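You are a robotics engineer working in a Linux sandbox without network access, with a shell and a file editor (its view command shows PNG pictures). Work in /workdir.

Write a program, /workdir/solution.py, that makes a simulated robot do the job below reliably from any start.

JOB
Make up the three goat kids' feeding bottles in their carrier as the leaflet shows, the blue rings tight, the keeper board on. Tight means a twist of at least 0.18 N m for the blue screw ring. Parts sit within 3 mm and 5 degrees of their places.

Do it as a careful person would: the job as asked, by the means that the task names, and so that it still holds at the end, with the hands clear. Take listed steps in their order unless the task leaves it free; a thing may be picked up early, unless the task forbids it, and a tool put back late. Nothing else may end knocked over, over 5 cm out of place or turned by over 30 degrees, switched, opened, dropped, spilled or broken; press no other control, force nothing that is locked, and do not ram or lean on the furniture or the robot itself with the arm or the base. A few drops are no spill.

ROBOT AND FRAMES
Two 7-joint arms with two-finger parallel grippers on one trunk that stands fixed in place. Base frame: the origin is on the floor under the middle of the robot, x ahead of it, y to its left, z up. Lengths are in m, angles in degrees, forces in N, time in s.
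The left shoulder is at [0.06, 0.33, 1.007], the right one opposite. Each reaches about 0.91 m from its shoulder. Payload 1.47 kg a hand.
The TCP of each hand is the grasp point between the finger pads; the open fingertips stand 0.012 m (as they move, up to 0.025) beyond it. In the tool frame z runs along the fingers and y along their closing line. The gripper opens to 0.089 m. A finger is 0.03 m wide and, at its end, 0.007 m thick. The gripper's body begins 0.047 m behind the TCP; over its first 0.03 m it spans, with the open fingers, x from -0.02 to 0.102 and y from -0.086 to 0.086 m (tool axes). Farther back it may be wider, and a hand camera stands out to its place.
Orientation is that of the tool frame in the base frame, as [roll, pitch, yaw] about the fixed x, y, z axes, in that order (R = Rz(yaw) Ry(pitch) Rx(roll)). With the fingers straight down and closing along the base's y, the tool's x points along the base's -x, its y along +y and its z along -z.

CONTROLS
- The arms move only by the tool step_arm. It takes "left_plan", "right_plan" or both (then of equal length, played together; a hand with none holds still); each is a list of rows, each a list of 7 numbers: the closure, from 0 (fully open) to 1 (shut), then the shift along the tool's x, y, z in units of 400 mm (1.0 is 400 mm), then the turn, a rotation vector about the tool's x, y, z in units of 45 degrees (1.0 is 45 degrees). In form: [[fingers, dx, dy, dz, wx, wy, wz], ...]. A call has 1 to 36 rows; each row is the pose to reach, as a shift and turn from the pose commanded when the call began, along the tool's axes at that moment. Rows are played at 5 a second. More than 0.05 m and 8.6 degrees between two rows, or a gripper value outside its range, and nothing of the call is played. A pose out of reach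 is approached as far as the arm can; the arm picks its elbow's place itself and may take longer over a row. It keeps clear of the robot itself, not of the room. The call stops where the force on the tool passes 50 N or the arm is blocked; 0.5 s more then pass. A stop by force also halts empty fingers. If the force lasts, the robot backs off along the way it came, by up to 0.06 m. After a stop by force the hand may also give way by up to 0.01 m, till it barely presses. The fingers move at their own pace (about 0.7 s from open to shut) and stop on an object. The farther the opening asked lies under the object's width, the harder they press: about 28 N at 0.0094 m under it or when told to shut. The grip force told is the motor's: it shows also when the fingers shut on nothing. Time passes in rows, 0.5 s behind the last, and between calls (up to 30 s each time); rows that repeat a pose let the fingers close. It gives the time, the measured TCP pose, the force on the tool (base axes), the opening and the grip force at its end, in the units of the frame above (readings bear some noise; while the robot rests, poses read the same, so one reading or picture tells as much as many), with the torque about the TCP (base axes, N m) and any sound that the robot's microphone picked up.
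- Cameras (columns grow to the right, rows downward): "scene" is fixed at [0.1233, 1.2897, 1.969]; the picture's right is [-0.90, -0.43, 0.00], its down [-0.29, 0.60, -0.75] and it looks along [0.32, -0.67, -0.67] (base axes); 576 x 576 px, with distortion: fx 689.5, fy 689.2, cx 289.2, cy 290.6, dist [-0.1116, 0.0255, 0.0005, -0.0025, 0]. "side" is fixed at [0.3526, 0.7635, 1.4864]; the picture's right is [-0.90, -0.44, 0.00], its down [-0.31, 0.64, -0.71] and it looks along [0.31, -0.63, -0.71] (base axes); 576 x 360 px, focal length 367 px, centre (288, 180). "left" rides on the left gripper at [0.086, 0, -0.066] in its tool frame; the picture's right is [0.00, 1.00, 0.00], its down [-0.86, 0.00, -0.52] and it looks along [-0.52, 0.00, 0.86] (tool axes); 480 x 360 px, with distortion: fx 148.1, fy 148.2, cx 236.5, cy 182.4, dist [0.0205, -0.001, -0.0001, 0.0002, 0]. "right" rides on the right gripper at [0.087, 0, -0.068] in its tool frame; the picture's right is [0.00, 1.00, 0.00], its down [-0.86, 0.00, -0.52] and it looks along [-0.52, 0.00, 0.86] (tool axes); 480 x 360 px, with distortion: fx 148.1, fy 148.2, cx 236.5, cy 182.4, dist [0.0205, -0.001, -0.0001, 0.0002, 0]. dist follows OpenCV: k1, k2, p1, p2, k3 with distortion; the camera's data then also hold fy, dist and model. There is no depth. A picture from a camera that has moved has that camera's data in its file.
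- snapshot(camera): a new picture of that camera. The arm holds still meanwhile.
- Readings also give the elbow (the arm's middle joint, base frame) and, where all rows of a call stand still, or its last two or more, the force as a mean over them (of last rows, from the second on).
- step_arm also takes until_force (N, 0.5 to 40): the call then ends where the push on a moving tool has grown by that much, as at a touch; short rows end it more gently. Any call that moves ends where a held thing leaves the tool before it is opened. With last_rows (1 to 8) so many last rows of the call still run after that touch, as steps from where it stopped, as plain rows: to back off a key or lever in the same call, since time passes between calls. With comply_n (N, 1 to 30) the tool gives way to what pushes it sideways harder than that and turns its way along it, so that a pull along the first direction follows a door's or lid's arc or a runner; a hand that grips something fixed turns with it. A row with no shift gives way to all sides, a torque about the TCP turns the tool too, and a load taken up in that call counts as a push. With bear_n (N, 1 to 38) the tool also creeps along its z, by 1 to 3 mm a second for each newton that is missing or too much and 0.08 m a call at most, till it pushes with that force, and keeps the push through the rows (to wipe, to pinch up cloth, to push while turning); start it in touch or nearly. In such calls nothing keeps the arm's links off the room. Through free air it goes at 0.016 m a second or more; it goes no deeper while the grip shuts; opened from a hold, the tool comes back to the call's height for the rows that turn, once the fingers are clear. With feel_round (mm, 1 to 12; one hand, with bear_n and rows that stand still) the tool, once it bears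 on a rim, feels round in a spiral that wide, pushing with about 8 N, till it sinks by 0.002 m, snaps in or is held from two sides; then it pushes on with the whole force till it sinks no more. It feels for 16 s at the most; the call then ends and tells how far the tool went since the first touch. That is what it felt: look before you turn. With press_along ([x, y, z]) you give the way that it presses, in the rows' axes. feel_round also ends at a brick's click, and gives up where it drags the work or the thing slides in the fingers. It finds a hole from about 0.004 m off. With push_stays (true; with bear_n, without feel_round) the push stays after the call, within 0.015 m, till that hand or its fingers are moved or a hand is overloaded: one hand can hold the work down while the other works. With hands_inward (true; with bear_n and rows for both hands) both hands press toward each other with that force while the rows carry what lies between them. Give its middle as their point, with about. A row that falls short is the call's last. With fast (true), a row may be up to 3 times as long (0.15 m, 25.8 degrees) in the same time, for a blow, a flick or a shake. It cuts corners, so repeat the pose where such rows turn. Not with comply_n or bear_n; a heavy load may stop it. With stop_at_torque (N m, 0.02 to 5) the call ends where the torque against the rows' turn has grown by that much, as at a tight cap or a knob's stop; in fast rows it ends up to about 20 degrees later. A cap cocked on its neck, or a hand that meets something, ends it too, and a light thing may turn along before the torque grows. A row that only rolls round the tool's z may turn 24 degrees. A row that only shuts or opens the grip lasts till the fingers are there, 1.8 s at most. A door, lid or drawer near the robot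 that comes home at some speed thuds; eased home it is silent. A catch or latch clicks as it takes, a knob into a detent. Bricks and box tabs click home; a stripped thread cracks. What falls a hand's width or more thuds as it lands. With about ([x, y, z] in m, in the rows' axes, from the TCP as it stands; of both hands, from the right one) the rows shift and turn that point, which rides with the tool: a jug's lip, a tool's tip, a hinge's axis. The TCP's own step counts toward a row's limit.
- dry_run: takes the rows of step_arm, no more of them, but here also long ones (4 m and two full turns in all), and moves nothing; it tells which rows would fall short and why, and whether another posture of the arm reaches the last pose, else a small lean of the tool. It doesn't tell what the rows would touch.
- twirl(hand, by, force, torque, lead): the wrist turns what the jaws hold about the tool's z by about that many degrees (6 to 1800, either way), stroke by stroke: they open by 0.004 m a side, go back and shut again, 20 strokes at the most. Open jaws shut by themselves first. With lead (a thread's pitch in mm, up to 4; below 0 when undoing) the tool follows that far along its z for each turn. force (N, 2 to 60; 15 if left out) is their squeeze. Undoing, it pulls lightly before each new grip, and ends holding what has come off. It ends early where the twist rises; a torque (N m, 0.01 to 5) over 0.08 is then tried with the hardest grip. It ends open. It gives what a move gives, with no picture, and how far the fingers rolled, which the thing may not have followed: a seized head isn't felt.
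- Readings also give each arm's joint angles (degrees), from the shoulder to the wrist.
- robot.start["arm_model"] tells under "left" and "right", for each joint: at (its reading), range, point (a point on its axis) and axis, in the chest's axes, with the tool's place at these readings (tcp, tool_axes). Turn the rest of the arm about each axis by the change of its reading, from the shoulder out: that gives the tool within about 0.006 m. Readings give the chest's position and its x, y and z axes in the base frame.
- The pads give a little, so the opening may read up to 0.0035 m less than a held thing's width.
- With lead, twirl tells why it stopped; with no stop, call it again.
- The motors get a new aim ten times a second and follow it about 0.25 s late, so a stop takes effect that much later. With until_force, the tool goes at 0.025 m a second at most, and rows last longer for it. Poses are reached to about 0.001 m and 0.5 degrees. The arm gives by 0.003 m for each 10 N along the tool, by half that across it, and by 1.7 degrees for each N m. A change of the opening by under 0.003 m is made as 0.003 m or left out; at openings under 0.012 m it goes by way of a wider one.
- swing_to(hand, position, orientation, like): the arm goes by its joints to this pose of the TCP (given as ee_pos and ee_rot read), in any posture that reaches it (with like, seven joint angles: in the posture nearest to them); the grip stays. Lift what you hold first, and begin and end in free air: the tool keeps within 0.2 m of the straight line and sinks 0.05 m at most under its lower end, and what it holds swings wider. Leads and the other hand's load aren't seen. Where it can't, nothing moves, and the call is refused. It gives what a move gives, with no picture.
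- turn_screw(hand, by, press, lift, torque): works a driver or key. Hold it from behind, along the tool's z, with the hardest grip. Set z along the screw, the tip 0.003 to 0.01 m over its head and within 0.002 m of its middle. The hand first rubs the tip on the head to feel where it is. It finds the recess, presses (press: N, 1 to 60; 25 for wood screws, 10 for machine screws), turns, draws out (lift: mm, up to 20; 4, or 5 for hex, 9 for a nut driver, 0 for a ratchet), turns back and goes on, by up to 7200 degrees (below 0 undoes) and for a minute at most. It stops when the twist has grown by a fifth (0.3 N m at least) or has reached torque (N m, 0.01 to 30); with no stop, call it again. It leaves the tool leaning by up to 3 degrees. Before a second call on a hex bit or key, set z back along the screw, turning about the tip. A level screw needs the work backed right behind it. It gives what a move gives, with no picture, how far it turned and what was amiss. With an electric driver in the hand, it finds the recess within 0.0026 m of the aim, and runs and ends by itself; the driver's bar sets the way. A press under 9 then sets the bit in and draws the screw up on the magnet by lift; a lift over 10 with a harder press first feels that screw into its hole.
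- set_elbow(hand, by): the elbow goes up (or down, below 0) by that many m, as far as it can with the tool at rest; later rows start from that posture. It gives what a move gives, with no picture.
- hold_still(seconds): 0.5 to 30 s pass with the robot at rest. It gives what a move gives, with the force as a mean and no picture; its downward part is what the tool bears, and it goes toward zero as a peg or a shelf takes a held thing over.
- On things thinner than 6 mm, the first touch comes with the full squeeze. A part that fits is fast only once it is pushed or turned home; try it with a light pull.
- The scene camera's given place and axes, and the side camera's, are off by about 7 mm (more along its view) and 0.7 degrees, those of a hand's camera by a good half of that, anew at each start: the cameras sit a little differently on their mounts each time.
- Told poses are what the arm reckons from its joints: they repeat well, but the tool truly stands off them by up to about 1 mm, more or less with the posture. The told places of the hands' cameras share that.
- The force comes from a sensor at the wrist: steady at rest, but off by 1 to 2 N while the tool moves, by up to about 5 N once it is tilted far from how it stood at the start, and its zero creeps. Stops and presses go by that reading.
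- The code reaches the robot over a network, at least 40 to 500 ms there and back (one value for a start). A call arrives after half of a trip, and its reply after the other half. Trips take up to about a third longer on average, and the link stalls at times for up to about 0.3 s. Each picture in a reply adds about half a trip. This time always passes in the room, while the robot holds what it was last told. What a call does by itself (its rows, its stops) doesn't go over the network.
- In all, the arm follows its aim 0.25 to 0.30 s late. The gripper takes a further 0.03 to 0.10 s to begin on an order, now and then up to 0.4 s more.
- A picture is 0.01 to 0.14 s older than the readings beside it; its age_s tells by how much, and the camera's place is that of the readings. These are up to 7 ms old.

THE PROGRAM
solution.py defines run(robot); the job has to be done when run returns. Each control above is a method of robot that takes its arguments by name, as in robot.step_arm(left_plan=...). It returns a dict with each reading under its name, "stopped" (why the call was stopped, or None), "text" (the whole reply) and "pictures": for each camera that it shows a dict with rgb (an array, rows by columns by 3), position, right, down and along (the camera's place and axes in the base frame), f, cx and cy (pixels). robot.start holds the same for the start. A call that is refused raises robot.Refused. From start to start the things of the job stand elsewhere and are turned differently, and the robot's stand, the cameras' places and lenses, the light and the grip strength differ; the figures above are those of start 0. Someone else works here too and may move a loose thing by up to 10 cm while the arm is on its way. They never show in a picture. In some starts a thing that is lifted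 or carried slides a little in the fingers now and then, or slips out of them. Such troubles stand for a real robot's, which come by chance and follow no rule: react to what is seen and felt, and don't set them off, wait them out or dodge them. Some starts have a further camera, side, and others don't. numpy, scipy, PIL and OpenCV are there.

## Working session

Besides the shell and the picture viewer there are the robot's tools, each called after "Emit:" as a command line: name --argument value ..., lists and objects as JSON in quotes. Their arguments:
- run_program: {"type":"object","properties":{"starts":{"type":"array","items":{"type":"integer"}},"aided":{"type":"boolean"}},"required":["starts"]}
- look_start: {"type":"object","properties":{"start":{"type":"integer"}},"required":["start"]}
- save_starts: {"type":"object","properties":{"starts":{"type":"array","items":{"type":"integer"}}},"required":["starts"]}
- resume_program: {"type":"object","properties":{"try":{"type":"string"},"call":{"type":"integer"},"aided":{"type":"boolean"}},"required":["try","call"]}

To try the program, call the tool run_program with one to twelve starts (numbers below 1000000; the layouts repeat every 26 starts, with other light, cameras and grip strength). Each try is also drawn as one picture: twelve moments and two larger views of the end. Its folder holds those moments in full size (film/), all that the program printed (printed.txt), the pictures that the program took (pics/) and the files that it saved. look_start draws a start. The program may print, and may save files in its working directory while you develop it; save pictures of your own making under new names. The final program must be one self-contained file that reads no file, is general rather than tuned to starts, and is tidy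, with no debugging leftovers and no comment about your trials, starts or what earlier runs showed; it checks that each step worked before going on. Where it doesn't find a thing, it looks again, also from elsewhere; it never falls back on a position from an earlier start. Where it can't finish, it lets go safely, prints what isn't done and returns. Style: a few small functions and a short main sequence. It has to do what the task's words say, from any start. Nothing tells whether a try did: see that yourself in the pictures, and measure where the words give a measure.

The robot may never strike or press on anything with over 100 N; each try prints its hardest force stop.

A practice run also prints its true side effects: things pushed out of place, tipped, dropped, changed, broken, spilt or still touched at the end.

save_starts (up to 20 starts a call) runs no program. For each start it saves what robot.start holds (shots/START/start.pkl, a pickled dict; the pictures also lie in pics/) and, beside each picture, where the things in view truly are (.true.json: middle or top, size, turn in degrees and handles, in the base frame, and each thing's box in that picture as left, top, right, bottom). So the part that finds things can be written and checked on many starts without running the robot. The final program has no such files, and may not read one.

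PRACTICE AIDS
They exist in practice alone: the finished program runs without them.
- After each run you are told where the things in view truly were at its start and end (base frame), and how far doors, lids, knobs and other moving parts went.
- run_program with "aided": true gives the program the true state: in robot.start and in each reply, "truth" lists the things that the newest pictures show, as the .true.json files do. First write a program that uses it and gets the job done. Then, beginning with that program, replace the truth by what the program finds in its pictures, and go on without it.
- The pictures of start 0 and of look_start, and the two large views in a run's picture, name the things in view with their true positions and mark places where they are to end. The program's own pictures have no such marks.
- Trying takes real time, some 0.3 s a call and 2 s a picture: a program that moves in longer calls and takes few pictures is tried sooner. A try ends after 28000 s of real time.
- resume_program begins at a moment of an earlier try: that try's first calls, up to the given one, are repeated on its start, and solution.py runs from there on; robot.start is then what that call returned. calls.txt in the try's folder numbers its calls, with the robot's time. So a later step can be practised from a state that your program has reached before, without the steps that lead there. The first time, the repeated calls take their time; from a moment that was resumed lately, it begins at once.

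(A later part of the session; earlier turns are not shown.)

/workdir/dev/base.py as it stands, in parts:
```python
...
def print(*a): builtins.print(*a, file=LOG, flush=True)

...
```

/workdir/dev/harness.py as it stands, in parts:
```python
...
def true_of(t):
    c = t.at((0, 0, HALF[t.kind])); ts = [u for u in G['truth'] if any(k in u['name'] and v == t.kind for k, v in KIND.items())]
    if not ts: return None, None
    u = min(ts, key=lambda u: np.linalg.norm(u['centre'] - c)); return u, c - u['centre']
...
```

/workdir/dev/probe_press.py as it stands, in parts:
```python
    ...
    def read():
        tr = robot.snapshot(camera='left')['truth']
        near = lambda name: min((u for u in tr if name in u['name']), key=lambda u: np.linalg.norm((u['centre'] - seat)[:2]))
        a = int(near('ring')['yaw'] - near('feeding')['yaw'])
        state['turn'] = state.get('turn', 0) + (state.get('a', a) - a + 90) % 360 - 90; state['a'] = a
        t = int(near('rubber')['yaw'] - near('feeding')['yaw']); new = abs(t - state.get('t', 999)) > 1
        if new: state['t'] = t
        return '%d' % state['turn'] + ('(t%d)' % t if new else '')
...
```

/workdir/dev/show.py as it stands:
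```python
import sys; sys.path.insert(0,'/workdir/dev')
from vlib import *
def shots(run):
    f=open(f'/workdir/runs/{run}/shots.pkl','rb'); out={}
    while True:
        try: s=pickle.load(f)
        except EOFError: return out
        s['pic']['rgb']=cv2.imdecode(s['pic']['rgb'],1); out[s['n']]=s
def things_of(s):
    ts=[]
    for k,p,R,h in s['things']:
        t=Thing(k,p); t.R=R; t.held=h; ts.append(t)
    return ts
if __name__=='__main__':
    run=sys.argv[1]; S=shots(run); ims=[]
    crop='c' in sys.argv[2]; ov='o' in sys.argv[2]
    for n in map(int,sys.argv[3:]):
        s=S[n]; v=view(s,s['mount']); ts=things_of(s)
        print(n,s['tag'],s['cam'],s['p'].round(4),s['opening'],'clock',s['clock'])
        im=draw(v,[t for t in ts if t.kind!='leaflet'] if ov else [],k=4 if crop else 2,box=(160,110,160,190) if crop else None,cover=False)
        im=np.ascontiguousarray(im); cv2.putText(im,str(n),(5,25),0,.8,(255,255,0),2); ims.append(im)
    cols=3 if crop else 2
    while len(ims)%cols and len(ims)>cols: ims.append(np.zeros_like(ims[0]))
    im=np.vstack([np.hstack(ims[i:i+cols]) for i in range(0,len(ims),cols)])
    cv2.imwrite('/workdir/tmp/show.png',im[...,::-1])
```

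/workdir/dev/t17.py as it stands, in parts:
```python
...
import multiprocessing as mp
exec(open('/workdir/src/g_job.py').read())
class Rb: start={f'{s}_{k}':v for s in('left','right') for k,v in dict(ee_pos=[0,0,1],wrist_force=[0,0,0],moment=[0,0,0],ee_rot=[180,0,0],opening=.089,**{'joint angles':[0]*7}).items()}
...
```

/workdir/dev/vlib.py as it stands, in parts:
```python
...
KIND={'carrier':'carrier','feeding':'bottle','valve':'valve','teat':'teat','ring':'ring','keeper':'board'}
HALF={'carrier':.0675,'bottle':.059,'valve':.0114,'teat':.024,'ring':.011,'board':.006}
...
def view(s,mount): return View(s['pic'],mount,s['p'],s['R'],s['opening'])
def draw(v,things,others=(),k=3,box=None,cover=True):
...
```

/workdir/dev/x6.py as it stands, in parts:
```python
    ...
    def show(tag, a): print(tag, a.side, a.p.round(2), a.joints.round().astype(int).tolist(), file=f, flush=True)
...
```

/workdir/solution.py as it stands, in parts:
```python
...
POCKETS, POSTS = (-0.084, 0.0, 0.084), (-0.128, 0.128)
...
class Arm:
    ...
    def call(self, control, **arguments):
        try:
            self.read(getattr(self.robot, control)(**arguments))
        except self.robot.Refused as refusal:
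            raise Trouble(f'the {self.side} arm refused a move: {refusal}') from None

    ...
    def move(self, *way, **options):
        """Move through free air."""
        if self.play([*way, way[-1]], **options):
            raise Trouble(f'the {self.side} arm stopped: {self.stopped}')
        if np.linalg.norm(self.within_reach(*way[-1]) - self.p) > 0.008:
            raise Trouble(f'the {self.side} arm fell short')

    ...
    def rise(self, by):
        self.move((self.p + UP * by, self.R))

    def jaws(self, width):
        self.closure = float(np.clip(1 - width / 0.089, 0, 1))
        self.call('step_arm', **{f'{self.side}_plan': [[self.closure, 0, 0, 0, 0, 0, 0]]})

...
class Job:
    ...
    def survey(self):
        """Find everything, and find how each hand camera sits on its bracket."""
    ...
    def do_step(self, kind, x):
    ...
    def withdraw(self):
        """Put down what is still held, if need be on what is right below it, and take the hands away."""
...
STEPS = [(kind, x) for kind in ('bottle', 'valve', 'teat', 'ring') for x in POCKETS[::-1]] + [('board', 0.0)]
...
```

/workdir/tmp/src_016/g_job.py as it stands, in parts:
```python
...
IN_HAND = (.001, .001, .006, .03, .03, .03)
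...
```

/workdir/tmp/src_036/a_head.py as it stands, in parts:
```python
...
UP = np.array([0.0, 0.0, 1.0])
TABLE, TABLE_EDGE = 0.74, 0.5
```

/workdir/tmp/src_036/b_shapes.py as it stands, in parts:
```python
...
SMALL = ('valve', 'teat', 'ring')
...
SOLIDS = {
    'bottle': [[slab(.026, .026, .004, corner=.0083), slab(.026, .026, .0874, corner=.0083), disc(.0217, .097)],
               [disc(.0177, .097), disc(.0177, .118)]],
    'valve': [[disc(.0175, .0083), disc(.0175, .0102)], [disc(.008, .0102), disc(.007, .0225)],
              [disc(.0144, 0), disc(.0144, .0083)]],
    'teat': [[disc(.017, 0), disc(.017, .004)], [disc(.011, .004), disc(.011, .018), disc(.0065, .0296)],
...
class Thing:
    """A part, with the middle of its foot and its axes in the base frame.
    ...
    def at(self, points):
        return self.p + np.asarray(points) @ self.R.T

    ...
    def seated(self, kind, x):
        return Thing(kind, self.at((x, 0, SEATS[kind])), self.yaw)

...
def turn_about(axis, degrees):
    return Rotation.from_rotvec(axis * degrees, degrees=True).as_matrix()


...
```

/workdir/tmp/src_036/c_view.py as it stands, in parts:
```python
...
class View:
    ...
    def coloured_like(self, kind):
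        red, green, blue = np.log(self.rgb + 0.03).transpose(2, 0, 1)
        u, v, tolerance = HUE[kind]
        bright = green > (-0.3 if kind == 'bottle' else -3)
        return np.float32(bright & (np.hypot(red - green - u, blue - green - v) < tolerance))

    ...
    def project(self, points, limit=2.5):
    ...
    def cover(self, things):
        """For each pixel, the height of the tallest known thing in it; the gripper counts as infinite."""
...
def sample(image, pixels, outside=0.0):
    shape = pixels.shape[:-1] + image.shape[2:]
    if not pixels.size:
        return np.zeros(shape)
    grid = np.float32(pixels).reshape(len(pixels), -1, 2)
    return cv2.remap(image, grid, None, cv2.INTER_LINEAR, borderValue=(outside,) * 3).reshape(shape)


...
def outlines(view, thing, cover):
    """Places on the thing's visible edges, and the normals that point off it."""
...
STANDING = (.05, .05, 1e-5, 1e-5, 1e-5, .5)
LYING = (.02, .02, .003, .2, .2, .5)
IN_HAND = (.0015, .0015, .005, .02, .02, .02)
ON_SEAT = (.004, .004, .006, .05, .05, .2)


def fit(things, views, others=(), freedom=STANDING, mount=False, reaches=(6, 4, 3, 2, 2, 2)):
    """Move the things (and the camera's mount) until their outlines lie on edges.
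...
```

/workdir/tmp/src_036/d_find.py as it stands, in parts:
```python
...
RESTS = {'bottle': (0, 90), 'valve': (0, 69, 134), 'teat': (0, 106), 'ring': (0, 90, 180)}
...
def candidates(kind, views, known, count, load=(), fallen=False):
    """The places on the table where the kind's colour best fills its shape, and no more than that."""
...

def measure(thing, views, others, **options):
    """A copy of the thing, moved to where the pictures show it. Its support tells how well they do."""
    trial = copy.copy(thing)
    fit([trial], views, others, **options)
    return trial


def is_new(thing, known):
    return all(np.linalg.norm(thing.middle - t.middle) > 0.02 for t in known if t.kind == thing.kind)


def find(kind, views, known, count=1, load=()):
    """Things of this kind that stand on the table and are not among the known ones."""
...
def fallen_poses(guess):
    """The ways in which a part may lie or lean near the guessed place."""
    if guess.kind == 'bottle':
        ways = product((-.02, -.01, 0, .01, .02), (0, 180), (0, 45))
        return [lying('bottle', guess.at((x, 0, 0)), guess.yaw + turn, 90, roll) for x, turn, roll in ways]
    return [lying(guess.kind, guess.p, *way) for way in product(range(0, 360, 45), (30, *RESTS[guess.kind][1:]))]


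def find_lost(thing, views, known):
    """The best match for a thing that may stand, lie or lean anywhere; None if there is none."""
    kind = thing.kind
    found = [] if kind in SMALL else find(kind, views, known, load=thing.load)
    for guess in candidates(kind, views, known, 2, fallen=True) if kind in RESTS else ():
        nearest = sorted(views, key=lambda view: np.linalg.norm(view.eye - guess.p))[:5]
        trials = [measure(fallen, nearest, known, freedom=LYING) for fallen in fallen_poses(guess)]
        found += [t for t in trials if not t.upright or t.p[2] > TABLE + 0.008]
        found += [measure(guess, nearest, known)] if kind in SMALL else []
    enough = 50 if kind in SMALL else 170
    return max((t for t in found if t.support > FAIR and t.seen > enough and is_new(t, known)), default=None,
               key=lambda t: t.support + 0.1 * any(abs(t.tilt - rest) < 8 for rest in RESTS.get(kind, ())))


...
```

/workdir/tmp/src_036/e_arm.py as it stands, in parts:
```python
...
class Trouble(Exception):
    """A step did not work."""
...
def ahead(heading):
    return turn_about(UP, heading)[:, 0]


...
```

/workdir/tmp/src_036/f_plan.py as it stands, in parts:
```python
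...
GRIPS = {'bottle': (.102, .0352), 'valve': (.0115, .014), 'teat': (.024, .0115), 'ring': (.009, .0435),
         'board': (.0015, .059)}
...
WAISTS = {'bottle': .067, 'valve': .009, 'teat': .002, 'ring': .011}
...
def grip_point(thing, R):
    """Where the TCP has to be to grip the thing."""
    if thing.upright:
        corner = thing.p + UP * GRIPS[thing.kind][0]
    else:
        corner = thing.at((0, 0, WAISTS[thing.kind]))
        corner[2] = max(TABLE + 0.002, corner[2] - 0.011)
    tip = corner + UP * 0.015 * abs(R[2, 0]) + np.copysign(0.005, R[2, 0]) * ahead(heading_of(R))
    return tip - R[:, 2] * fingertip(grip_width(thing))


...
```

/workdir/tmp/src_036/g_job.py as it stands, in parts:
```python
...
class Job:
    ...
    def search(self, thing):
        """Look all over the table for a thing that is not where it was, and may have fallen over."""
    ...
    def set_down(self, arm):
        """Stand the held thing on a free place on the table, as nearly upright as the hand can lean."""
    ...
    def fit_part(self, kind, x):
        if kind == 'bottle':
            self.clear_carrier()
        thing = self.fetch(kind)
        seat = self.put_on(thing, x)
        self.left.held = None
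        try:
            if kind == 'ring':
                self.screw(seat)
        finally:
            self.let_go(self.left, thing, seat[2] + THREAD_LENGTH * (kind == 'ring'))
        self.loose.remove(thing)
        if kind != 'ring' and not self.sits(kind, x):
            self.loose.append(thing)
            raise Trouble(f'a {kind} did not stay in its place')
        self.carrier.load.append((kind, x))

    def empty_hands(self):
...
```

```bash
cd /workdir; sed -E 's/ q\[[^]]*\]//' runs/056_start127/log.txt | cut -c1-190 | sed -n 17,60p; python3 dev/show.py 056_start127 c 23 24 25 26 27 61
```

```text
 198.4 DONE #21 bottle call 79
 215.7 take #23 left True valve [ 0.619 -0.112  0.759] h-38 l15 open 0.0141
 218.8  aim #24 held valve e[-0.4 -0.2 0.7] tilt0/0 s0.87/218 | target bottle e[-1.1 -0.2 0.0] tilt0/0 y-9.0 s-1.00/-1 | MISS [-0.7 -0.0]
 227.6    TEXT 96 fit_part/put_on/lower stopped in row 5 (left hand): the held thing left the tool; the commanded pose is now the 
 227.6    DROP left [0.717, 0.0612, 0.9144] 0.0 valve {'name': 'yellow flow valve', 'centre': [0.72, 0.06, 0.88], 'size': [0.035, 0.035, 0.023], 'yaw': -20.0, 'tilt': 66, 'foot_top_z': [0.85
 227.6   lower valve short 9.6 lat [-0.1 -0.5] f [-0.4  0.   0.4] stop True call 98 REJ
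 232.8   sits valve False [-3.6 -0.7 -6.2] tilt 1.3 s0.81 ([0.72, 0.06, 0.881], 27)
 232.8 TROUBLE in fit_part a valve did not stay in its place call 101
 237.0   MOVED #26 target [ 0.686 -0.069] by [-33.1 -129.0] valve e[115.7 -72.7 0.4] tilt0/0 s0.87/218
 237.0 take #26 left False valve [ 0.686 -0.069  0.74 ] h-12 l15 open 0.0279
 259.8 take #28 right True valve [ 0.686 -0.07   0.759] h33 l15 open 0.0147
 263.9    SLIP? #29 valve e[73.5 -66.8 70.4] tilt0/0 s0.87/218 open 0.0147
 275.4   lower valve short 0.1 lat [-0.2 -0.1] f [ 0.1 -0.3  0.1] stop True call 122 
 278.1 set_down right [ 0.618 -0.18   0.824]
 288.1   UNSEEN #30 valve e[72.8 -67.1 0.4] tilt0/0 s0.87/218
 290.4   UNSEEN #31 valve e[72.8 -67.1 0.4] tilt0/0 s0.87/218
 424.7 TROUBLE in search a valve is lost call 194
 448.1 take #60 left True valve [ 0.546 -0.113  0.76 ] h-42 l15 open 0.0141
 451.4  aim #61 held valve e[0.5 -0.1 0.8] tilt0/0 s0.86/205 | target bottle e[-1.2 -0.3 0.0] tilt0/0 y-10.0 s-1.00/-1 | MISS [-1.7 -0.1]
 455.8   lower valve short 28.4 lat [0.4 -0.4] f [-0.3 -0.5  0.9] stop True call 207 REJ
 457.3   lower valve short 28.4 lat [0.7 -0.7] f [-0.2  0.   1.5] stop True call 208 REJ
 459.1  aim #62 held valve e[-0.3 -1.0 0.4] tilt1/0 s0.86/205 | target bottle e[-0.7 -0.1 0.0] tilt0/0 y-10.0 s-1.00/-1 | MISS [-0.5 0.9]
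 463.2   lower valve short 28.9 lat [0.5 -0.5] f [-0.4 -0.2  0.9] stop True call 212 REJ
 464.7   lower valve short 28.8 lat [0.8 -0.6] f [ 0.1 -0.3  1.4] stop True call 213 REJ
 466.6  aim #63 held valve e[-0.3 -1.0 1.0] tilt0/0 s0.86/205 | target bottle e[-0.8 -0.3 0.0] tilt0/0 y-10.0 s-1.00/-1 | MISS [-0.5 0.6]
 470.7   lower valve short 28.6 lat [0.4 -0.4] f [-0.4 -0.1  0.6] stop True call 217 REJ
 472.3   lower valve short 28.5 lat [0.5 -0.4] f [-0.8 -0.6  1.1] stop True call 218 REJ
 472.3 TROUBLE in put_on a valve does not go home call 218
 495.3   lower valve short 0.9 lat [0.0 0.3] f [-0.3  0.   0.1] stop True call 228 
 498.1 set_down left [0.778 0.52  0.825]
 508.9 take #68 left True valve [0.78  0.519 0.76 ] h15 l15 open 0.0141
 513.4  aim #69 held valve e[0.5 -0.7 0.6] tilt0/0 s0.86/205 | target bottle e[-1.1 0.1 0.0] tilt0/0 y-9.0 s-1.00/-1 | MISS [-1.7 0.8]
 517.4   lower valve short 28.8 lat [0.6 -0.4] f [0.  0.1 0.8] stop True call 242 REJ
 518.9   lower valve short 28.9 lat [0.7 -0.3] f [-0.5 -0.1  1.5] stop True call 243 REJ
 520.8  aim #70 held valve e[-0.3 -0.3 0.6] tilt0/0 s0.86/205 | target bottle e[-0.8 -0.4 0.0] tilt0/0 y-10.0 s-1.00/-1 | MISS [-0.5 -0.0]
 524.8   lower valve short 28.2 lat [-0.0 0.1] f [-0.3 -0.2  0.6] stop True call 247 REJ
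 526.3   lower valve short 28.2 lat [0.5 -0.3] f [-0.3 -0.1  1.3] stop True call 248 REJ
 528.2  aim #71 held valve e[0.0 0.4 0.6] tilt0/0 s0.86/205 | target bottle e[-1.0 0.1 0.0] tilt0/0 y-11.0 s-1.00/-1 | MISS [-1.1 -0.3]
 532.2   lower valve short 28.3 lat [1.1 -0.2] f [-0.5  0.   0.9] stop True call 252 REJ
 533.7   lower valve short 28.2 lat [1.0 0.2] f [ 0.1 -0.2  1.1] stop True call 253 REJ
 533.7 TROUBLE in put_on a valve does not go home call 253
 551.4   lower valve short 0.0 lat [0.6 -0.2] f [-0.3 -0.2  0.3] stop True call 260 
 554.2 set_down left [0.779 0.501 0.824]
 567.7 take #75 left True valve [0.78  0.501 0.76 ] h13 l15 open 0.0141
23 fit_part/fetch/try_to_take left [ 0.6178 -0.1117  0.7798] 0.0279 clock 208.5
24 fit_part/put_on/aim left [0.6748 0.0776 0.9351] 0.0141 clock 218.8
25 fit_part/sits left [0.7167 0.0612 0.9593] 0.0209 clock 232.8
26 fit_part/fetch/try_to_take left [0.718  0.0608 0.9493] 0.0279 clock 237.0
27 fit_part/fetch/try_to_take right [ 0.6852 -0.0695  0.824 ] 0.0275 clock 248.6
61 fit_part/put_on/aim left [0.6748 0.0781 0.9351] 0.0141 clock 451.4
```

View /workdir/tmp/show.png

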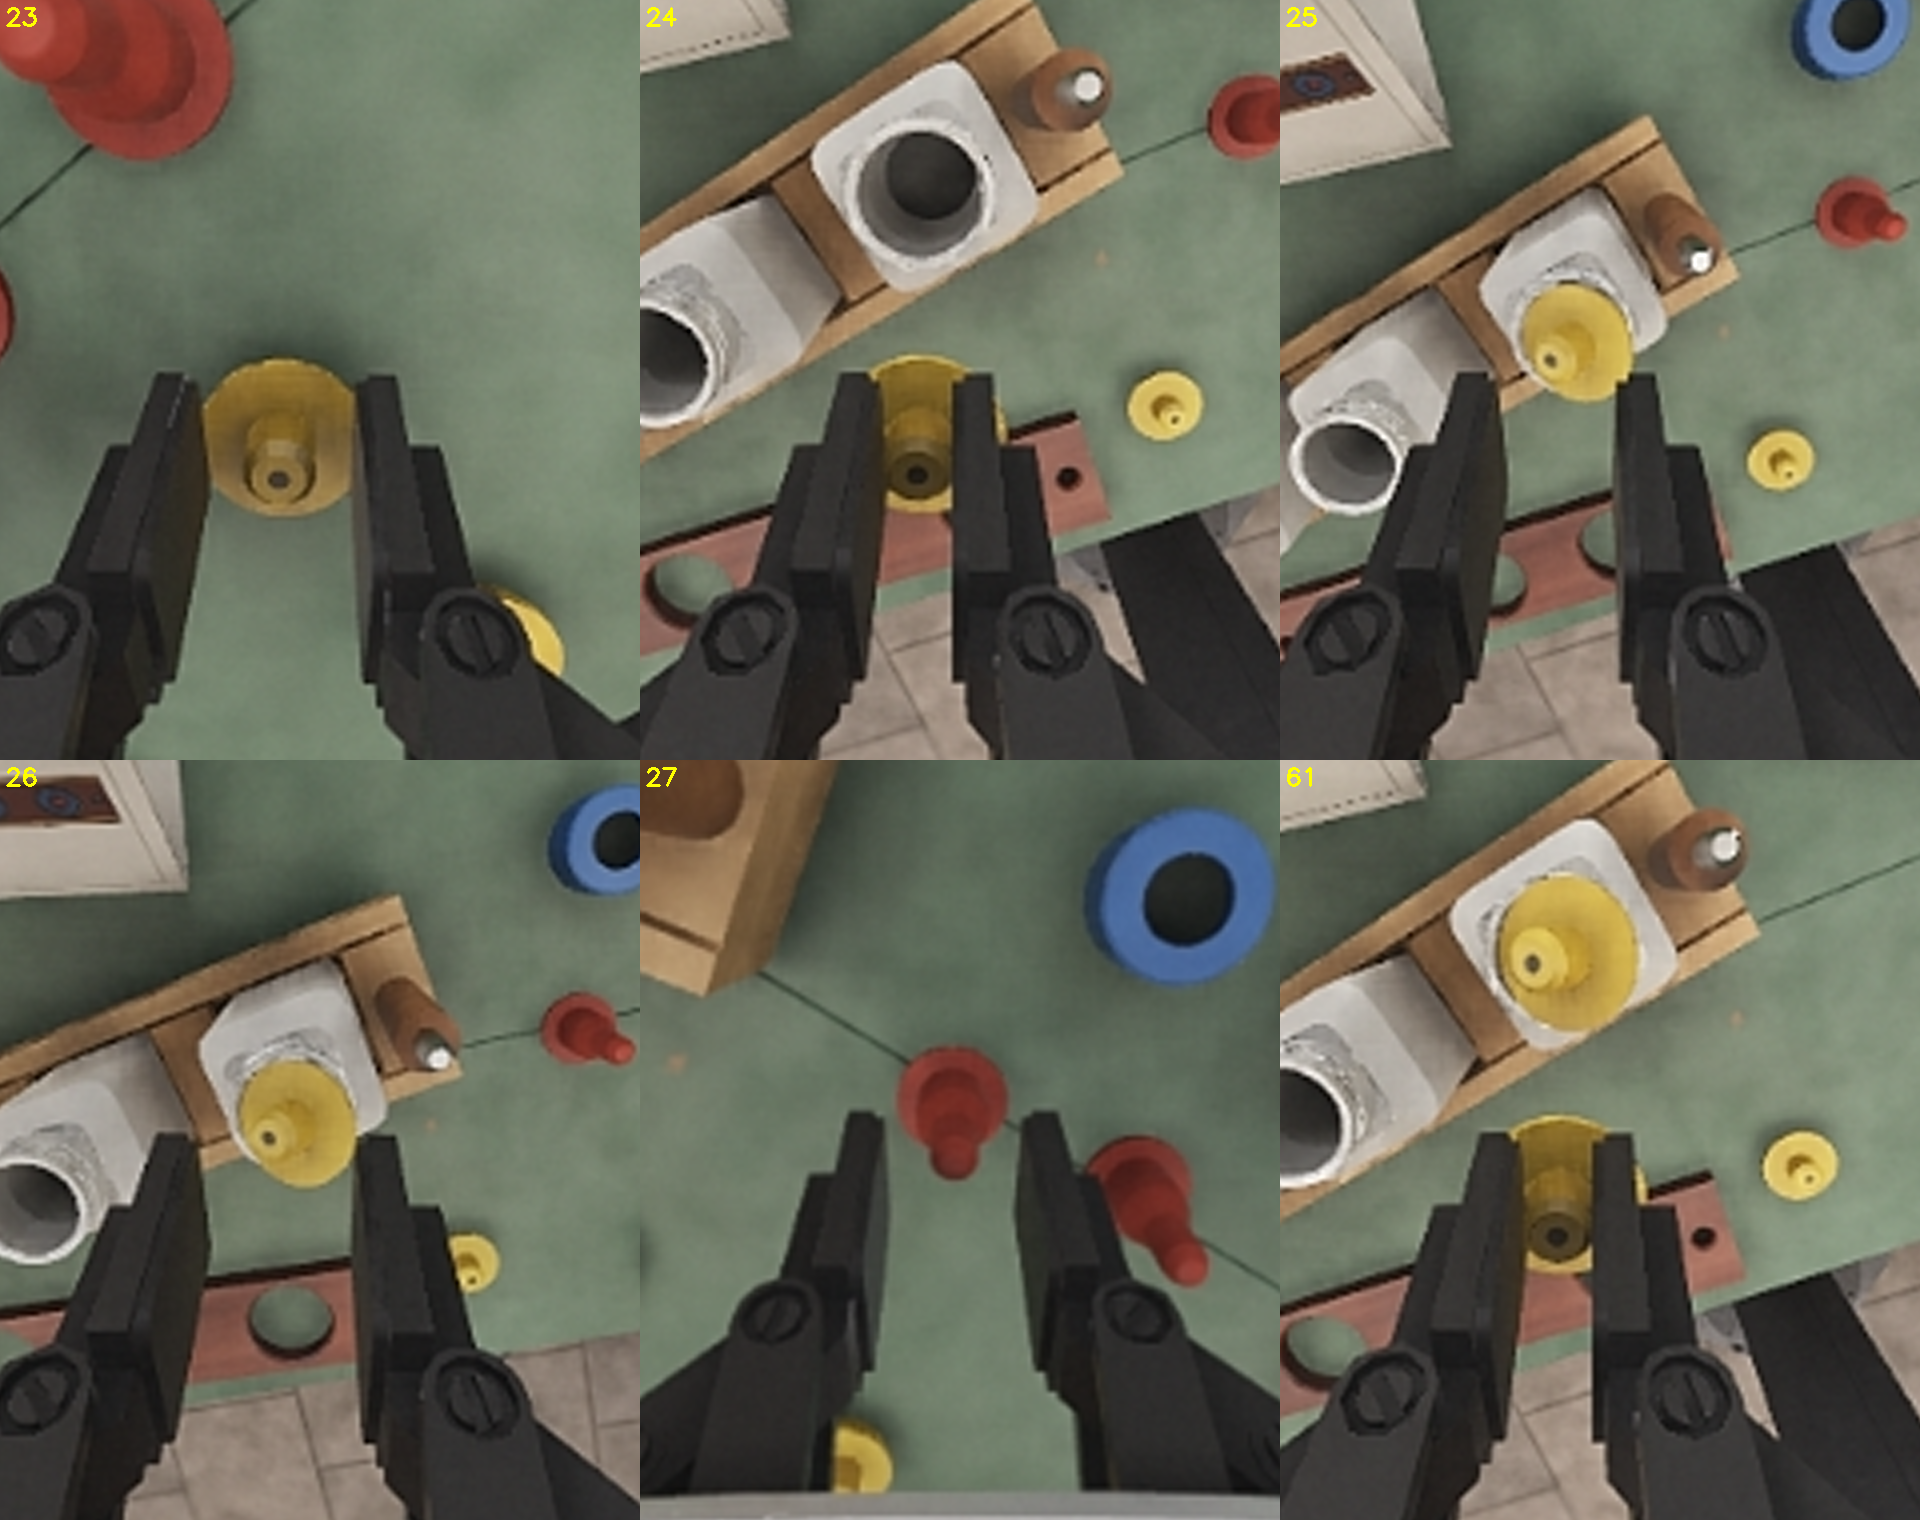

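```bash
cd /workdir
cat > dev/t31.py <<'EOF'
import sys; sys.path.insert(0,'/workdir/dev')
from show import *
S=shots('056_start127')
for n in range(24,45): print(n,S[n]['tag'],S[n]['cam'],S[n]['p'].round(3))
s=S[25]; ts=things_of(s)
print([(t.kind,t.p.round(3).tolist()) for t in ts])
print([ (u['name'],u['centre'],u['tilt'],u['yaw']) for u in s['truth'] if 'valve' in u['name']]); print(s['truth'][0].keys())
EOF
python3 dev/t31.py; cat dev/drops3.py
```

```text
24 fit_part/put_on/aim left [0.675 0.078 0.935]
25 fit_part/sits left [0.717 0.061 0.959]
26 fit_part/fetch/try_to_take left [0.718 0.061 0.949]
27 fit_part/fetch/try_to_take right [ 0.685 -0.07   0.824]
28 fit_part/fetch/try_to_take right [ 0.684 -0.07   0.779]
29 fit_part/fetch/set_down right [ 0.619 -0.18   0.849]
30 fit_part/fetch/try_to_take left [ 0.618 -0.179  0.823]
31 fit_part/fetch/try_to_take left [ 0.618 -0.179  0.869]
32 fit_part/fetch/try_to_take/search/tour left [0.66 0.17 0.95]
33 fit_part/fetch/try_to_take/search/tour left [0.62 0.2  0.95]
34 fit_part/fetch/try_to_take/search/tour left [0.62 0.16 0.95]
35 fit_part/fetch/try_to_take/search/tour left [0.62 0.22 0.95]
36 fit_part/fetch/try_to_take/search/tour left [0.62  0.42  0.981]
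37 fit_part/fetch/try_to_take/search/tour right [ 0.64  -0.2    0.919]
38 fit_part/fetch/try_to_take/search/tour right [ 0.64 -0.12  0.92]
39 fit_part/fetch/try_to_take/search/tour right [ 0.619 -0.16   0.92 ]
40 fit_part/fetch/try_to_take/search/tour right [ 0.55  -0.299  0.981]
41 fit_part/fetch/try_to_take/search/tour left [0.59  0.171 0.948]
42 fit_part/fetch/try_to_take/search/tour left [0.55 0.2  0.95]
43 fit_part/fetch/try_to_take/search/tour left [0.55  0.16  0.951]
44 fit_part/fetch/try_to_take/search/tour left [0.55  0.22  0.949]
[('carrier', [0.705, 0.143, 0.74]), ('bottle', [0.719, 0.06, 0.755]), ('bottle', [0.705, 0.143, 0.755]), ('bottle', [0.691, 0.226, 0.755]), ('board', [0.556, 0.188, 0.74]), ('ring', [0.857, -0.163, 0.74]), ('ring', [0.768, -0.087, 0.74]), ('ring', [0.776, -0.16, 0.74]), ('valve', [0.547, -0.113, 0.74]), ('valve', [0.57, 0.004, 0.74]), ('teat', [0.692, -0.138, 0.74]), ('teat', [0.684, -0.071, 0.74]), ('teat', [0.677, -0.25, 0.74]), ('leaflet', [0.921, 0.29, 0.74])]
[('yellow flow valve', [0.57, 0.004, 0.751], 0, -77.0), ('yellow flow valve', [0.547, -0.113, 0.751], 0, -123.0), ('yellow flow valve', [0.72, 0.06, 0.881], 27, -12.0)]
dict_keys(['name', 'centre', 'size', 'yaw', 'tilt', 'foot_top_z'])

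# ======== dev: releases in mid-carry, like the natural slip-outs ========
import random
PLAN = ('bottle', 'valve')
_call = Arm.call
def call(a, control, **kw):
    if G.get('armed') and control == 'step_arm' and G['stack'][-1:] == ['aim'] and a.held:
        G['armed'] = False; rows = kw['left_plan']; rnd = random.Random(int(abs(a.p[0] * a.p[1]) * 1e8))
        k = min(rnd.randint(1, 6), len(rows) - 3); rows = rows[:k + 3]
        for r in rows[k:]: r[0] = 1 - (a.width + .008) / .089
        _call(a, control, left_plan=rows); a.jaws(0); a.call('hold_still', seconds=2)
        G['truth'] = a.robot.snapshot(camera='scene')['truth']
        log('FALL', a.held.kind, 'row', k, [(u['centre'], u['tilt']) for u in G['truth'] if a.held.kind in u['name'] and (u['tilt'] > 5 or u['centre'][2] < .74)], 'call', G['calls'])
        raise Trouble('staged')
    _call(a, control, **kw)
Arm.call = call
def _run(robot):
    job = Job(robot); job.survey()
    for step in STEPS[:3]:
        G['armed'] = step[0] in PLAN
        try: job.do_step(*step)
        except Trouble as t:
            log('TROUBLE gave up', t)
            if step[0] == 'bottle': break
            bad = max(job.of_kind('valve'), key=lambda t: min(np.linalg.norm(t.middle - u['centre']) for u in G['truth'] if 'valve' in u['name']) + t.tilt); job.loose.remove(bad)
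    job.withdraw()
```

```bash
cd /workdir; python3 - <<'EOF'
import re
def sub(path, a, b):
    s = open(path).read(); assert s.count(a) == 1, (path, a, s.count(a)); open(path, 'w').write(s.replace(a, b))
sub('src/d_find.py', """    return all(np.linalg.norm(thing.middle - t.middle) > 0.02 for t in known if t.kind == thing.kind)
""", """    return all(np.linalg.norm(thing.middle - t.middle) > 0.02 for t in known)
""")
EOF
cat > dev/t32.py <<'EOF'
import sys; sys.path.insert(0,'/workdir/dev')
from show import *
S=shots('056_start127')
ts=things_of(S[25]); car=ts[0]; seat=car.seated('valve',.084)
ASKEW=(.01,.01,.008,.25,.25,.2)
def askew_poses(thing):
    poses=[]
    for pointing,tilt in product(range(0,360,45),(12,30)):
        a=copy.copy(thing); a.p=thing.p+UP*.003; a.R=turn_about(ahead(pointing+90),tilt)@thing.R; poses.append(a)
    return poses
for ns in ([25],[26],[61],[32,33,34,35,36],list(range(32,41)),[41,42,43,44,45]):
    views=[view(S[n],S[n]['mount']) for n in ns]
    views=sorted(views,key=lambda v:np.linalg.norm(v.eye-seat.p))[:5]
    t0=time.time()
    tr=[measure(a,views,ts,freedom=ASKEW) for a in askew_poses(seat)]+[measure(seat,views,ts,freedom=ON_SEAT)]
    print(ns,'%.1fs'%(time.time()-t0),'on seat %.2f'%tr[-1].support)
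    for t in sorted(tr,key=lambda t:-t.support)[:4]: print('   s%.2f/%d tilt %.0f pointing %.0f centre'%(t.support,t.seen,t.tilt,t.pointing),t.at((0,0,.0114)).round(4))
best=max(tr,key=lambda t:t.support)
ims=[draw(view(S[n],S[n]['mount']),[best],ts,k=4,box=(160,110,160,190),cover=False) for n in (25,26,61)]
cv2.imwrite('tmp/show.png',np.hstack(ims)[...,::-1])
EOF
python3 dev/t32.py
```

```text
[25] 0.5s on seat 0.42
   s1.00/25 tilt 29 pointing 68 centre [0.7183 0.0602 0.878 ]
   s1.00/26 tilt 39 pointing -75 centre [0.7191 0.055  0.8783]
   s1.00/20 tilt 23 pointing 66 centre [0.7184 0.0597 0.8783]
   s1.00/21 tilt 26 pointing 60 centre [0.7182 0.0597 0.8774]
[26] 0.4s on seat 0.67
   s1.00/28 tilt 28 pointing 73 centre [0.7183 0.0599 0.8792]
   s1.00/23 tilt 29 pointing 69 centre [0.7181 0.0599 0.8784]
   s1.00/25 tilt 25 pointing 65 centre [0.718  0.0593 0.8782]
   s0.98/37 tilt 29 pointing 78 centre [0.7179 0.0604 0.879 ]
[61] 0.4s on seat 0.76
   s1.00/47 tilt 25 pointing 70 centre [0.7187 0.0598 0.8788]
   s1.00/48 tilt 25 pointing 71 centre [0.7187 0.0598 0.8789]
   s1.00/47 tilt 25 pointing 72 centre [0.7186 0.0599 0.8791]
   s1.00/49 tilt 24 pointing 75 centre [0.7186 0.0599 0.8791]
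[32, 33, 34, 35, 36] 2.1s on seat 0.75
   s0.93/222 tilt 25 pointing 67 centre [0.719  0.0603 0.8815]
   s0.93/222 tilt 24 pointing 67 centre [0.719  0.0603 0.8816]
   s0.93/225 tilt 25 pointing 67 centre [0.719  0.0603 0.8816]
   s0.93/226 tilt 24 pointing 67 centre [0.719  0.0603 0.8816]
[32, 33, 34, 35, 36, 37, 38, 39, 40] 2.2s on seat 0.75
   s0.93/222 tilt 25 pointing 67 centre [0.719  0.0603 0.8815]
   s0.93/222 tilt 24 pointing 67 centre [0.719  0.0603 0.8816]
   s0.93/225 tilt 25 pointing 67 centre [0.719  0.0603 0.8816]
   s0.93/226 tilt 24 pointing 67 centre [0.719  0.0603 0.8816]
[41, 42, 43, 44, 45] 2.1s on seat 0.52
   s0.77/158 tilt 23 pointing 83 centre [0.7188 0.0598 0.881 ]
   s0.74/134 tilt 25 pointing 75 centre [0.72   0.0588 0.8801]
   s0.73/125 tilt 24 pointing 74 centre [0.7203 0.0586 0.8797]
   s0.69/156 tilt 19 pointing 87 centre [0.7186 0.06   0.8811]
```

```bash
cd /workdir; python3 - <<'EOF'
def sub(path, a, b):
    s = open(path).read(); assert s.count(a) == 1, (path, a, s.count(a)); open(path, 'w').write(s.replace(a, b))
sub('src/c_view.py', """ON_SEAT = (.004, .004, .006, .05, .05, .2)
""", """ON_SEAT = (.004, .004, .006, .05, .05, .2)
ASKEW = (.01, .01, .008, .25, .25, .2)
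""")
sub('src/d_find.py', '''def find_lost(thing, views, known):
    """The best match for a thing that may stand, lie or lean anywhere; None if there is none."""
    kind = thing.kind
    found = [] if kind in SMALL else find(kind, views, known, load=thing.load)
    for guess in candidates(kind, views, known, 2, fallen=True) if kind in RESTS else ():
        nearest = sorted(views, key=lambda view: np.linalg.norm(view.eye - guess.p))[:5]
        trials = [measure(fallen, nearest, known, freedom=LYING) for fallen in fallen_poses(guess)]
        found += [t for t in trials if not t.upright or t.p[2] > TABLE + 0.008]
        found += [measure(guess, nearest, known)] if kind in SMALL else []
''', '''def askew_poses(seated):
    """The ways in which a part may have caught on its seat."""
    for pointing, tilt in product(range(0, 360, 45), (10, 30)):
        thing = copy.copy(seated)
        thing.p, thing.R = seated.p + UP * 0.003, turn_about(ahead(pointing), tilt) @ seated.R
        yield thing


def nearest(views, thing):
    return sorted(views, key=lambda view: np.linalg.norm(view.eye - thing.p))[:5]


def find_lost(thing, views, known):
    """The best match for a thing that may stand, lie or lean anywhere; None if there is none."""
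    kind = thing.kind
    found = [] if kind in SMALL else find(kind, views, known, load=thing.load)
    for guess in candidates(kind, views, known, 2, fallen=True) if kind in RESTS else ():
        trials = [measure(fallen, nearest(views, guess), known, freedom=LYING) for fallen in fallen_poses(guess)]
        found += [t for t in trials if not t.upright or t.p[2] > TABLE + 0.008]
        found += [measure(guess, nearest(views, guess), known)] if kind in SMALL else []
    if thing.p[2] > TABLE + 0.01:
        found += [measure(askew, nearest(views, thing), known, freedom=ASKEW) for askew in askew_poses(thing)]
''')
EOF
grep -n "def ahead" -A2 src/*.py; grep -n "is_new" src/*.py
```

```text
src/e_arm.py:14:def ahead(heading):
src/e_arm.py-15-    return turn_about(UP, heading)[:, 0]
src/e_arm.py-16-
src/d_find.py:59:def is_new(thing, known):
src/d_find.py:73:        if thing.support > FAIR and is_new(thing, known + found):
src/d_find.py:119:    return max((t for t in found if t.support > FAIR and t.seen > enough and is_new(t, known)), default=None,
```

```bash
cd /workdir; cat > dev/t33.py <<'EOF'
import sys; sys.path.insert(0,'/workdir/dev')
from show import *
from collections import defaultdict
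from multiprocessing import Pool
def share(thing,v,known):
    places,normals=outlines(v,thing,v.cover(known))
    if len(places)<15: return None
    return sample(v.coloured_like(thing.kind),v.project(places)-2*normals).mean()
def one(run):
    out=[]
    try: S=shots(run)
    except Exception: return out
    for n,s in S.items():
        if n<10 or n%3: continue
        v=view(s,s['mount']); ts=things_of(s)
        for t in ts:
            if t.held or t.kind=='leaflet': continue
            tr=[u for u in s['truth'] if any(k in u['name'] and w==t.kind for k,w in KIND.items()) and 'leaflet' not in u['name']]
            if t.kind!='carrier' and not any(np.linalg.norm(t.at((0,0,HALF[t.kind]))-u['centre'])<.003 for u in tr): continue
            known=[u for u in ts if u is not t]
            a=share(t,v,known)
            if a is not None and measure(t,[v],known,reaches=(2,)).support>.6: out.append((t.kind,t.kind,t.p[2]>.75,a,run,n))
            if t.kind in SMALL:
                for k in SMALL:
                    if k!=t.kind:
                        a=share(Thing(k,t.p+UP*(.01*(k=='teat' and t.p[2]>.8))),v,ts)
                        if a is not None: out.append((t.kind,k,t.p[2]>.75,a,run,n))
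    return out
runs=[r.split('/')[-1] for p in ('033','056') for r in sorted(glob.glob('runs/'+p+'*'))]
with Pool(8) as P: R=sum(P.map(one,runs),[])
D=defaultdict(list)
for a,b,h,x,run,n in R: D[a,b,bool(h)].append(x)
for k in sorted(D): print(k,len(D[k]),np.percentile(D[k],[0,1,5,50,95,99,100]).round(2))
EOF
nproc; time python3 dev/t33.py
```

```text
2
('board', 'board', False) 355 [0.48 0.61 0.72 0.9  0.99 1.   1.  ]
('bottle', 'bottle', False) 110 [0.4  0.5  0.66 0.96 1.   1.   1.  ]
('bottle', 'bottle', True) 546 [0.   0.31 0.43 0.81 0.99 1.   1.  ]
('carrier', 'carrier', False) 423 [0.38 0.62 0.7  0.89 1.   1.   1.  ]
('ring', 'ring', False) 795 [0.58 0.89 0.96 1.   1.   1.   1.  ]
('ring', 'ring', True) 80 [0.83 0.83 0.85 0.94 1.   1.   1.  ]
('ring', 'teat', False) 432 [0. 0. 0. 0. 0. 0. 0.]
('ring', 'valve', False) 13 [0. 0. 0. 0. 0. 0. 0.]
('teat', 'ring', False) 557 [0.   0.   0.   0.   0.   0.   0.06]
('teat', 'ring', True) 183 [0.   0.   0.   0.   0.27 0.43 0.73]
('teat', 'teat', False) 543 [0.46 0.66 0.79 0.97 1.   1.   1.  ]
('teat', 'teat', True) 156 [0.6  0.64 0.76 0.97 1.   1.   1.  ]
('teat', 'valve', False) 407 [0. 0. 0. 0. 0. 0. 0.]
('teat', 'valve', True) 174 [0. 0. 0. 0. 0. 0. 0.]
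('valve', 'ring', False) 326 [0. 0. 0. 0. 0. 0. 0.]
('valve', 'ring', True) 318 [0.   0.   0.   0.   0.53 0.68 0.81]
('valve', 'teat', False) 236 [0.   0.   0.   0.   0.   0.   0.01]
('valve', 'teat', True) 183 [0. 0. 0. 0. 1. 1. 1.]
('valve', 'valve', False) 302 [0.55 0.63 0.84 1.   1.   1.   1.  ]
('valve', 'valve', True) 140 [0. 0. 0. 1. 1. 1. 1.]
real	0m49.696s
user	1m35.413s
sys	0m2.312s
```

```bash
cd /workdir; python3 - <<'EOF'
def sub(path, a, b):
    s = open(path).read(); assert s.count(a) == 1, (path, a, s.count(a)); open(path, 'w').write(s.replace(a, b))
sub('src/d_find.py', """    return all(np.linalg.norm(thing.middle - t.middle) > 0.02 for t in known)
""", """    return all(np.linalg.norm(thing.middle - t.middle) > 0.02 for t in known if t.kind == thing.kind)
""")
sub('src/d_find.py', '''def measure(thing, views, others, **options):
    """A copy of the thing, moved to where the pictures show it. Its support tells how well they do."""
    trial = copy.copy(thing)
    fit([trial], views, others, **options)
    return trial
''', '''def has_its_colour(thing, views, others):
    """Whether the pictures show the kind's colour inside the thing's outline."""
    hits = []
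    for view in views:
        places, normals = outlines(view, thing, view.cover(others))
        hits.extend(sample(view.coloured_like(thing.kind), view.project(places) - 2 * normals))
    return sum(hits) > 0.2 * len(hits)


def measure(thing, views, others, **options):
    """A copy of the thing, moved to where the pictures show it. Its support tells how well they do."""
    trial = copy.copy(thing)
    fit([trial], views, others, **options)
    if thing.kind in SMALL and not has_its_colour(trial, views, others):
        trial.support = 0.0
    return trial
''')
sub('src/f_plan.py', '''    if thing.upright:
        corner = thing.p + UP * GRIPS[thing.kind][0]
    else:
        corner = thing.at((0, 0, WAISTS[thing.kind]))
        corner[2] = max(TABLE + 0.002, corner[2] - 0.011)
''', '''    if thing.upright:
        corner = thing.at((0, 0, GRIPS[thing.kind][0]))
    else:
        corner, floor = thing.at((0, 0, WAISTS[thing.kind])), thing.at(np.vstack(SOLIDS[thing.kind][0]))[:, 2].min()
        corner[2] = max(TABLE + 0.002, floor + 0.002, corner[2] - 0.011)
''')
sub('src/g_job.py', '''                if thing.upright:
                    return arm
                self.set_down(arm)
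''', '''                if thing.tilt < 5:
                    return arm
                self.set_down(arm)
''')
sub('src/g_job.py', '''            self.loose.append(thing)
            raise Trouble(f'a {kind} did not stay in its place')
''', '''            self.loose.append(thing)
            self.search(thing)
            raise Trouble(f'a {kind} did not stay in its place')
''')
EOF
cat > dev/t34.py <<'EOF'
import sys; sys.path.insert(0,'/workdir/dev')
from show import *
from collections import defaultdict
from multiprocessing import Pool
def share(thing,v,known):
    places,normals=outlines(v,thing,v.cover(known))
    if len(places)<5: return -1
    return sample(v.coloured_like(thing.kind),v.project(places)-2*normals).mean()
def one(run):
    out=[]
    try: S=shots(run)
    except Exception: return out
    for n,s in S.items():
        ts=things_of(s)
        for t in ts:
            if t.kind not in SMALL: continue
            tr=[u for u in s['truth'] if t.kind in u['name']]
            if not any(np.linalg.norm(t.at((0,0,HALF[t.kind]))-u['centre'])<.004 for u in tr): continue
            target=s['tag'].endswith('try_to_take') and np.linalg.norm((t.p-s['p'])[:2])<.025
            if not (t.held or target): continue
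            v=view(s,s['mount']); known=[] if t.held else [u for u in ts if u is not t]
            tt=copy.copy(t); fit([tt],[v],known,freedom=IN_HAND if t.held else STANDING if t.upright else LYING)
            out.append((t.kind,'held' if t.held else 'target' if t.upright else 'lying',share(tt,v,known),run,n))
    return out
runs=[r.split('/')[-1] for p in ('025','030','033','034','056') for r in sorted(glob.glob('runs/'+p+'*'))]
with Pool(2) as P: R=sum(P.map(one,runs),[])
D=defaultdict(list)
for a,b,x,run,n in R: D[a,b].append(x)
for k in sorted(D): print(k,len(D[k]),np.percentile(D[k],[0,1,5,50,95,100]).round(2))
print(sorted(R,key=lambda r:r[2])[:6])
EOF
time python3 dev/t34.py
```

```text
('ring', 'held') 125 [0.49 0.85 0.93 1.   1.   1.  ]
('ring', 'lying') 5 [0.64 0.65 0.69 1.   1.   1.  ]
('ring', 'target') 249 [0.82 0.94 1.   1.   1.   1.  ]
('teat', 'held') 85 [0.28 0.29 0.31 0.42 0.63 0.97]
('teat', 'lying') 6 [0.76 0.76 0.76 0.78 0.95 0.95]
('teat', 'target') 169 [0.51 0.54 0.61 0.99 1.   1.  ]
('valve', 'held') 102 [0.48 0.53 0.62 0.97 1.   1.  ]
('valve', 'lying') 4 [0.99 0.99 0.99 0.99 1.   1.  ]
('valve', 'target') 200 [0.53 0.6  0.81 1.   1.   1.  ]
[('teat', 'held', np.float32(0.281343), '056_start129', 44), ('teat', 'held', np.float32(0.28818873), '056_start121', 53), ('teat', 'held', np.float32(0.30045572), '056_start129', 36), ('teat', 'held', np.float32(0.30143228), '033_start111', 59), ('teat', 'held', np.float32(0.30825406), '056_start125', 44), ('teat', 'held', np.float32(0.3104297), '056_start129', 40)]
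real	0m22.353s
user	0m38.633s
sys	0m0.924s
```

```bash
cd /workdir; cat > dev/drops4.py <<'EOF'

# ======== dev: releases just over the seat, a little off it ========
import random
PLAN, LAST = {('bottle', POCKETS[1]), ('valve', POCKETS[0]), ('valve', POCKETS[1]), ('valve', POCKETS[2])}, 6
OFF = {'bottle': (.04, .055, .003, .007), 'valve': (.009, .016, .002, .006), 'teat': (.014, .021, .003, .006),
       'ring': (.02, .028, .002, .005), 'board': (.022, .03, .002, .005)}
_lower = Job.lower
def lower(job, arm, foot, R, gap):
    if G.get('armed') and G['stack'][-1:] == ['put_on']:
        G['armed'] = False; rnd = random.Random(int(abs(arm.p[0] * arm.p[1]) * 1e8)); o = OFF[arm.held.kind]
        h, d = rnd.uniform(*o[:2]), rnd.uniform(*o[2:])
        arm.move((foot - R @ arm.held_p + UP * h + d * ahead(rnd.uniform(0, 360)), R), step=.02)
        arm.jaws(arm.width + .008); arm.rise(.012); arm.jaws(0); arm.call('hold_still', seconds=1)
        G['truth'] = arm.robot.snapshot(camera='scene')['truth']; u = true_of(arm.held)[0]
        log('FALL', arm.held.kind, 'h%.0f d%.0f' % (h * 1e3, d * 1e3), u and (u['centre'], u['tilt']), 'gripping', arm.gripping, 'call', G['calls'])
        return arm.held.p[2] - foot[2]
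    return _lower(job, arm, foot, R, gap)
Job.lower = lower
def _run(robot):
    job = Job(robot); job.survey()
    for step in STEPS[:LAST]:
        G['armed'] = step in PLAN
        try: job.do_step(*step)
        except Trouble as t:
            log('TROUBLE gave up', t); break
    job.withdraw()
EOF
dev/mk h; cat dev/drops4.py >> solution.py; python3 -m py_compile solution.py
```

```text
1210 solution.py
```

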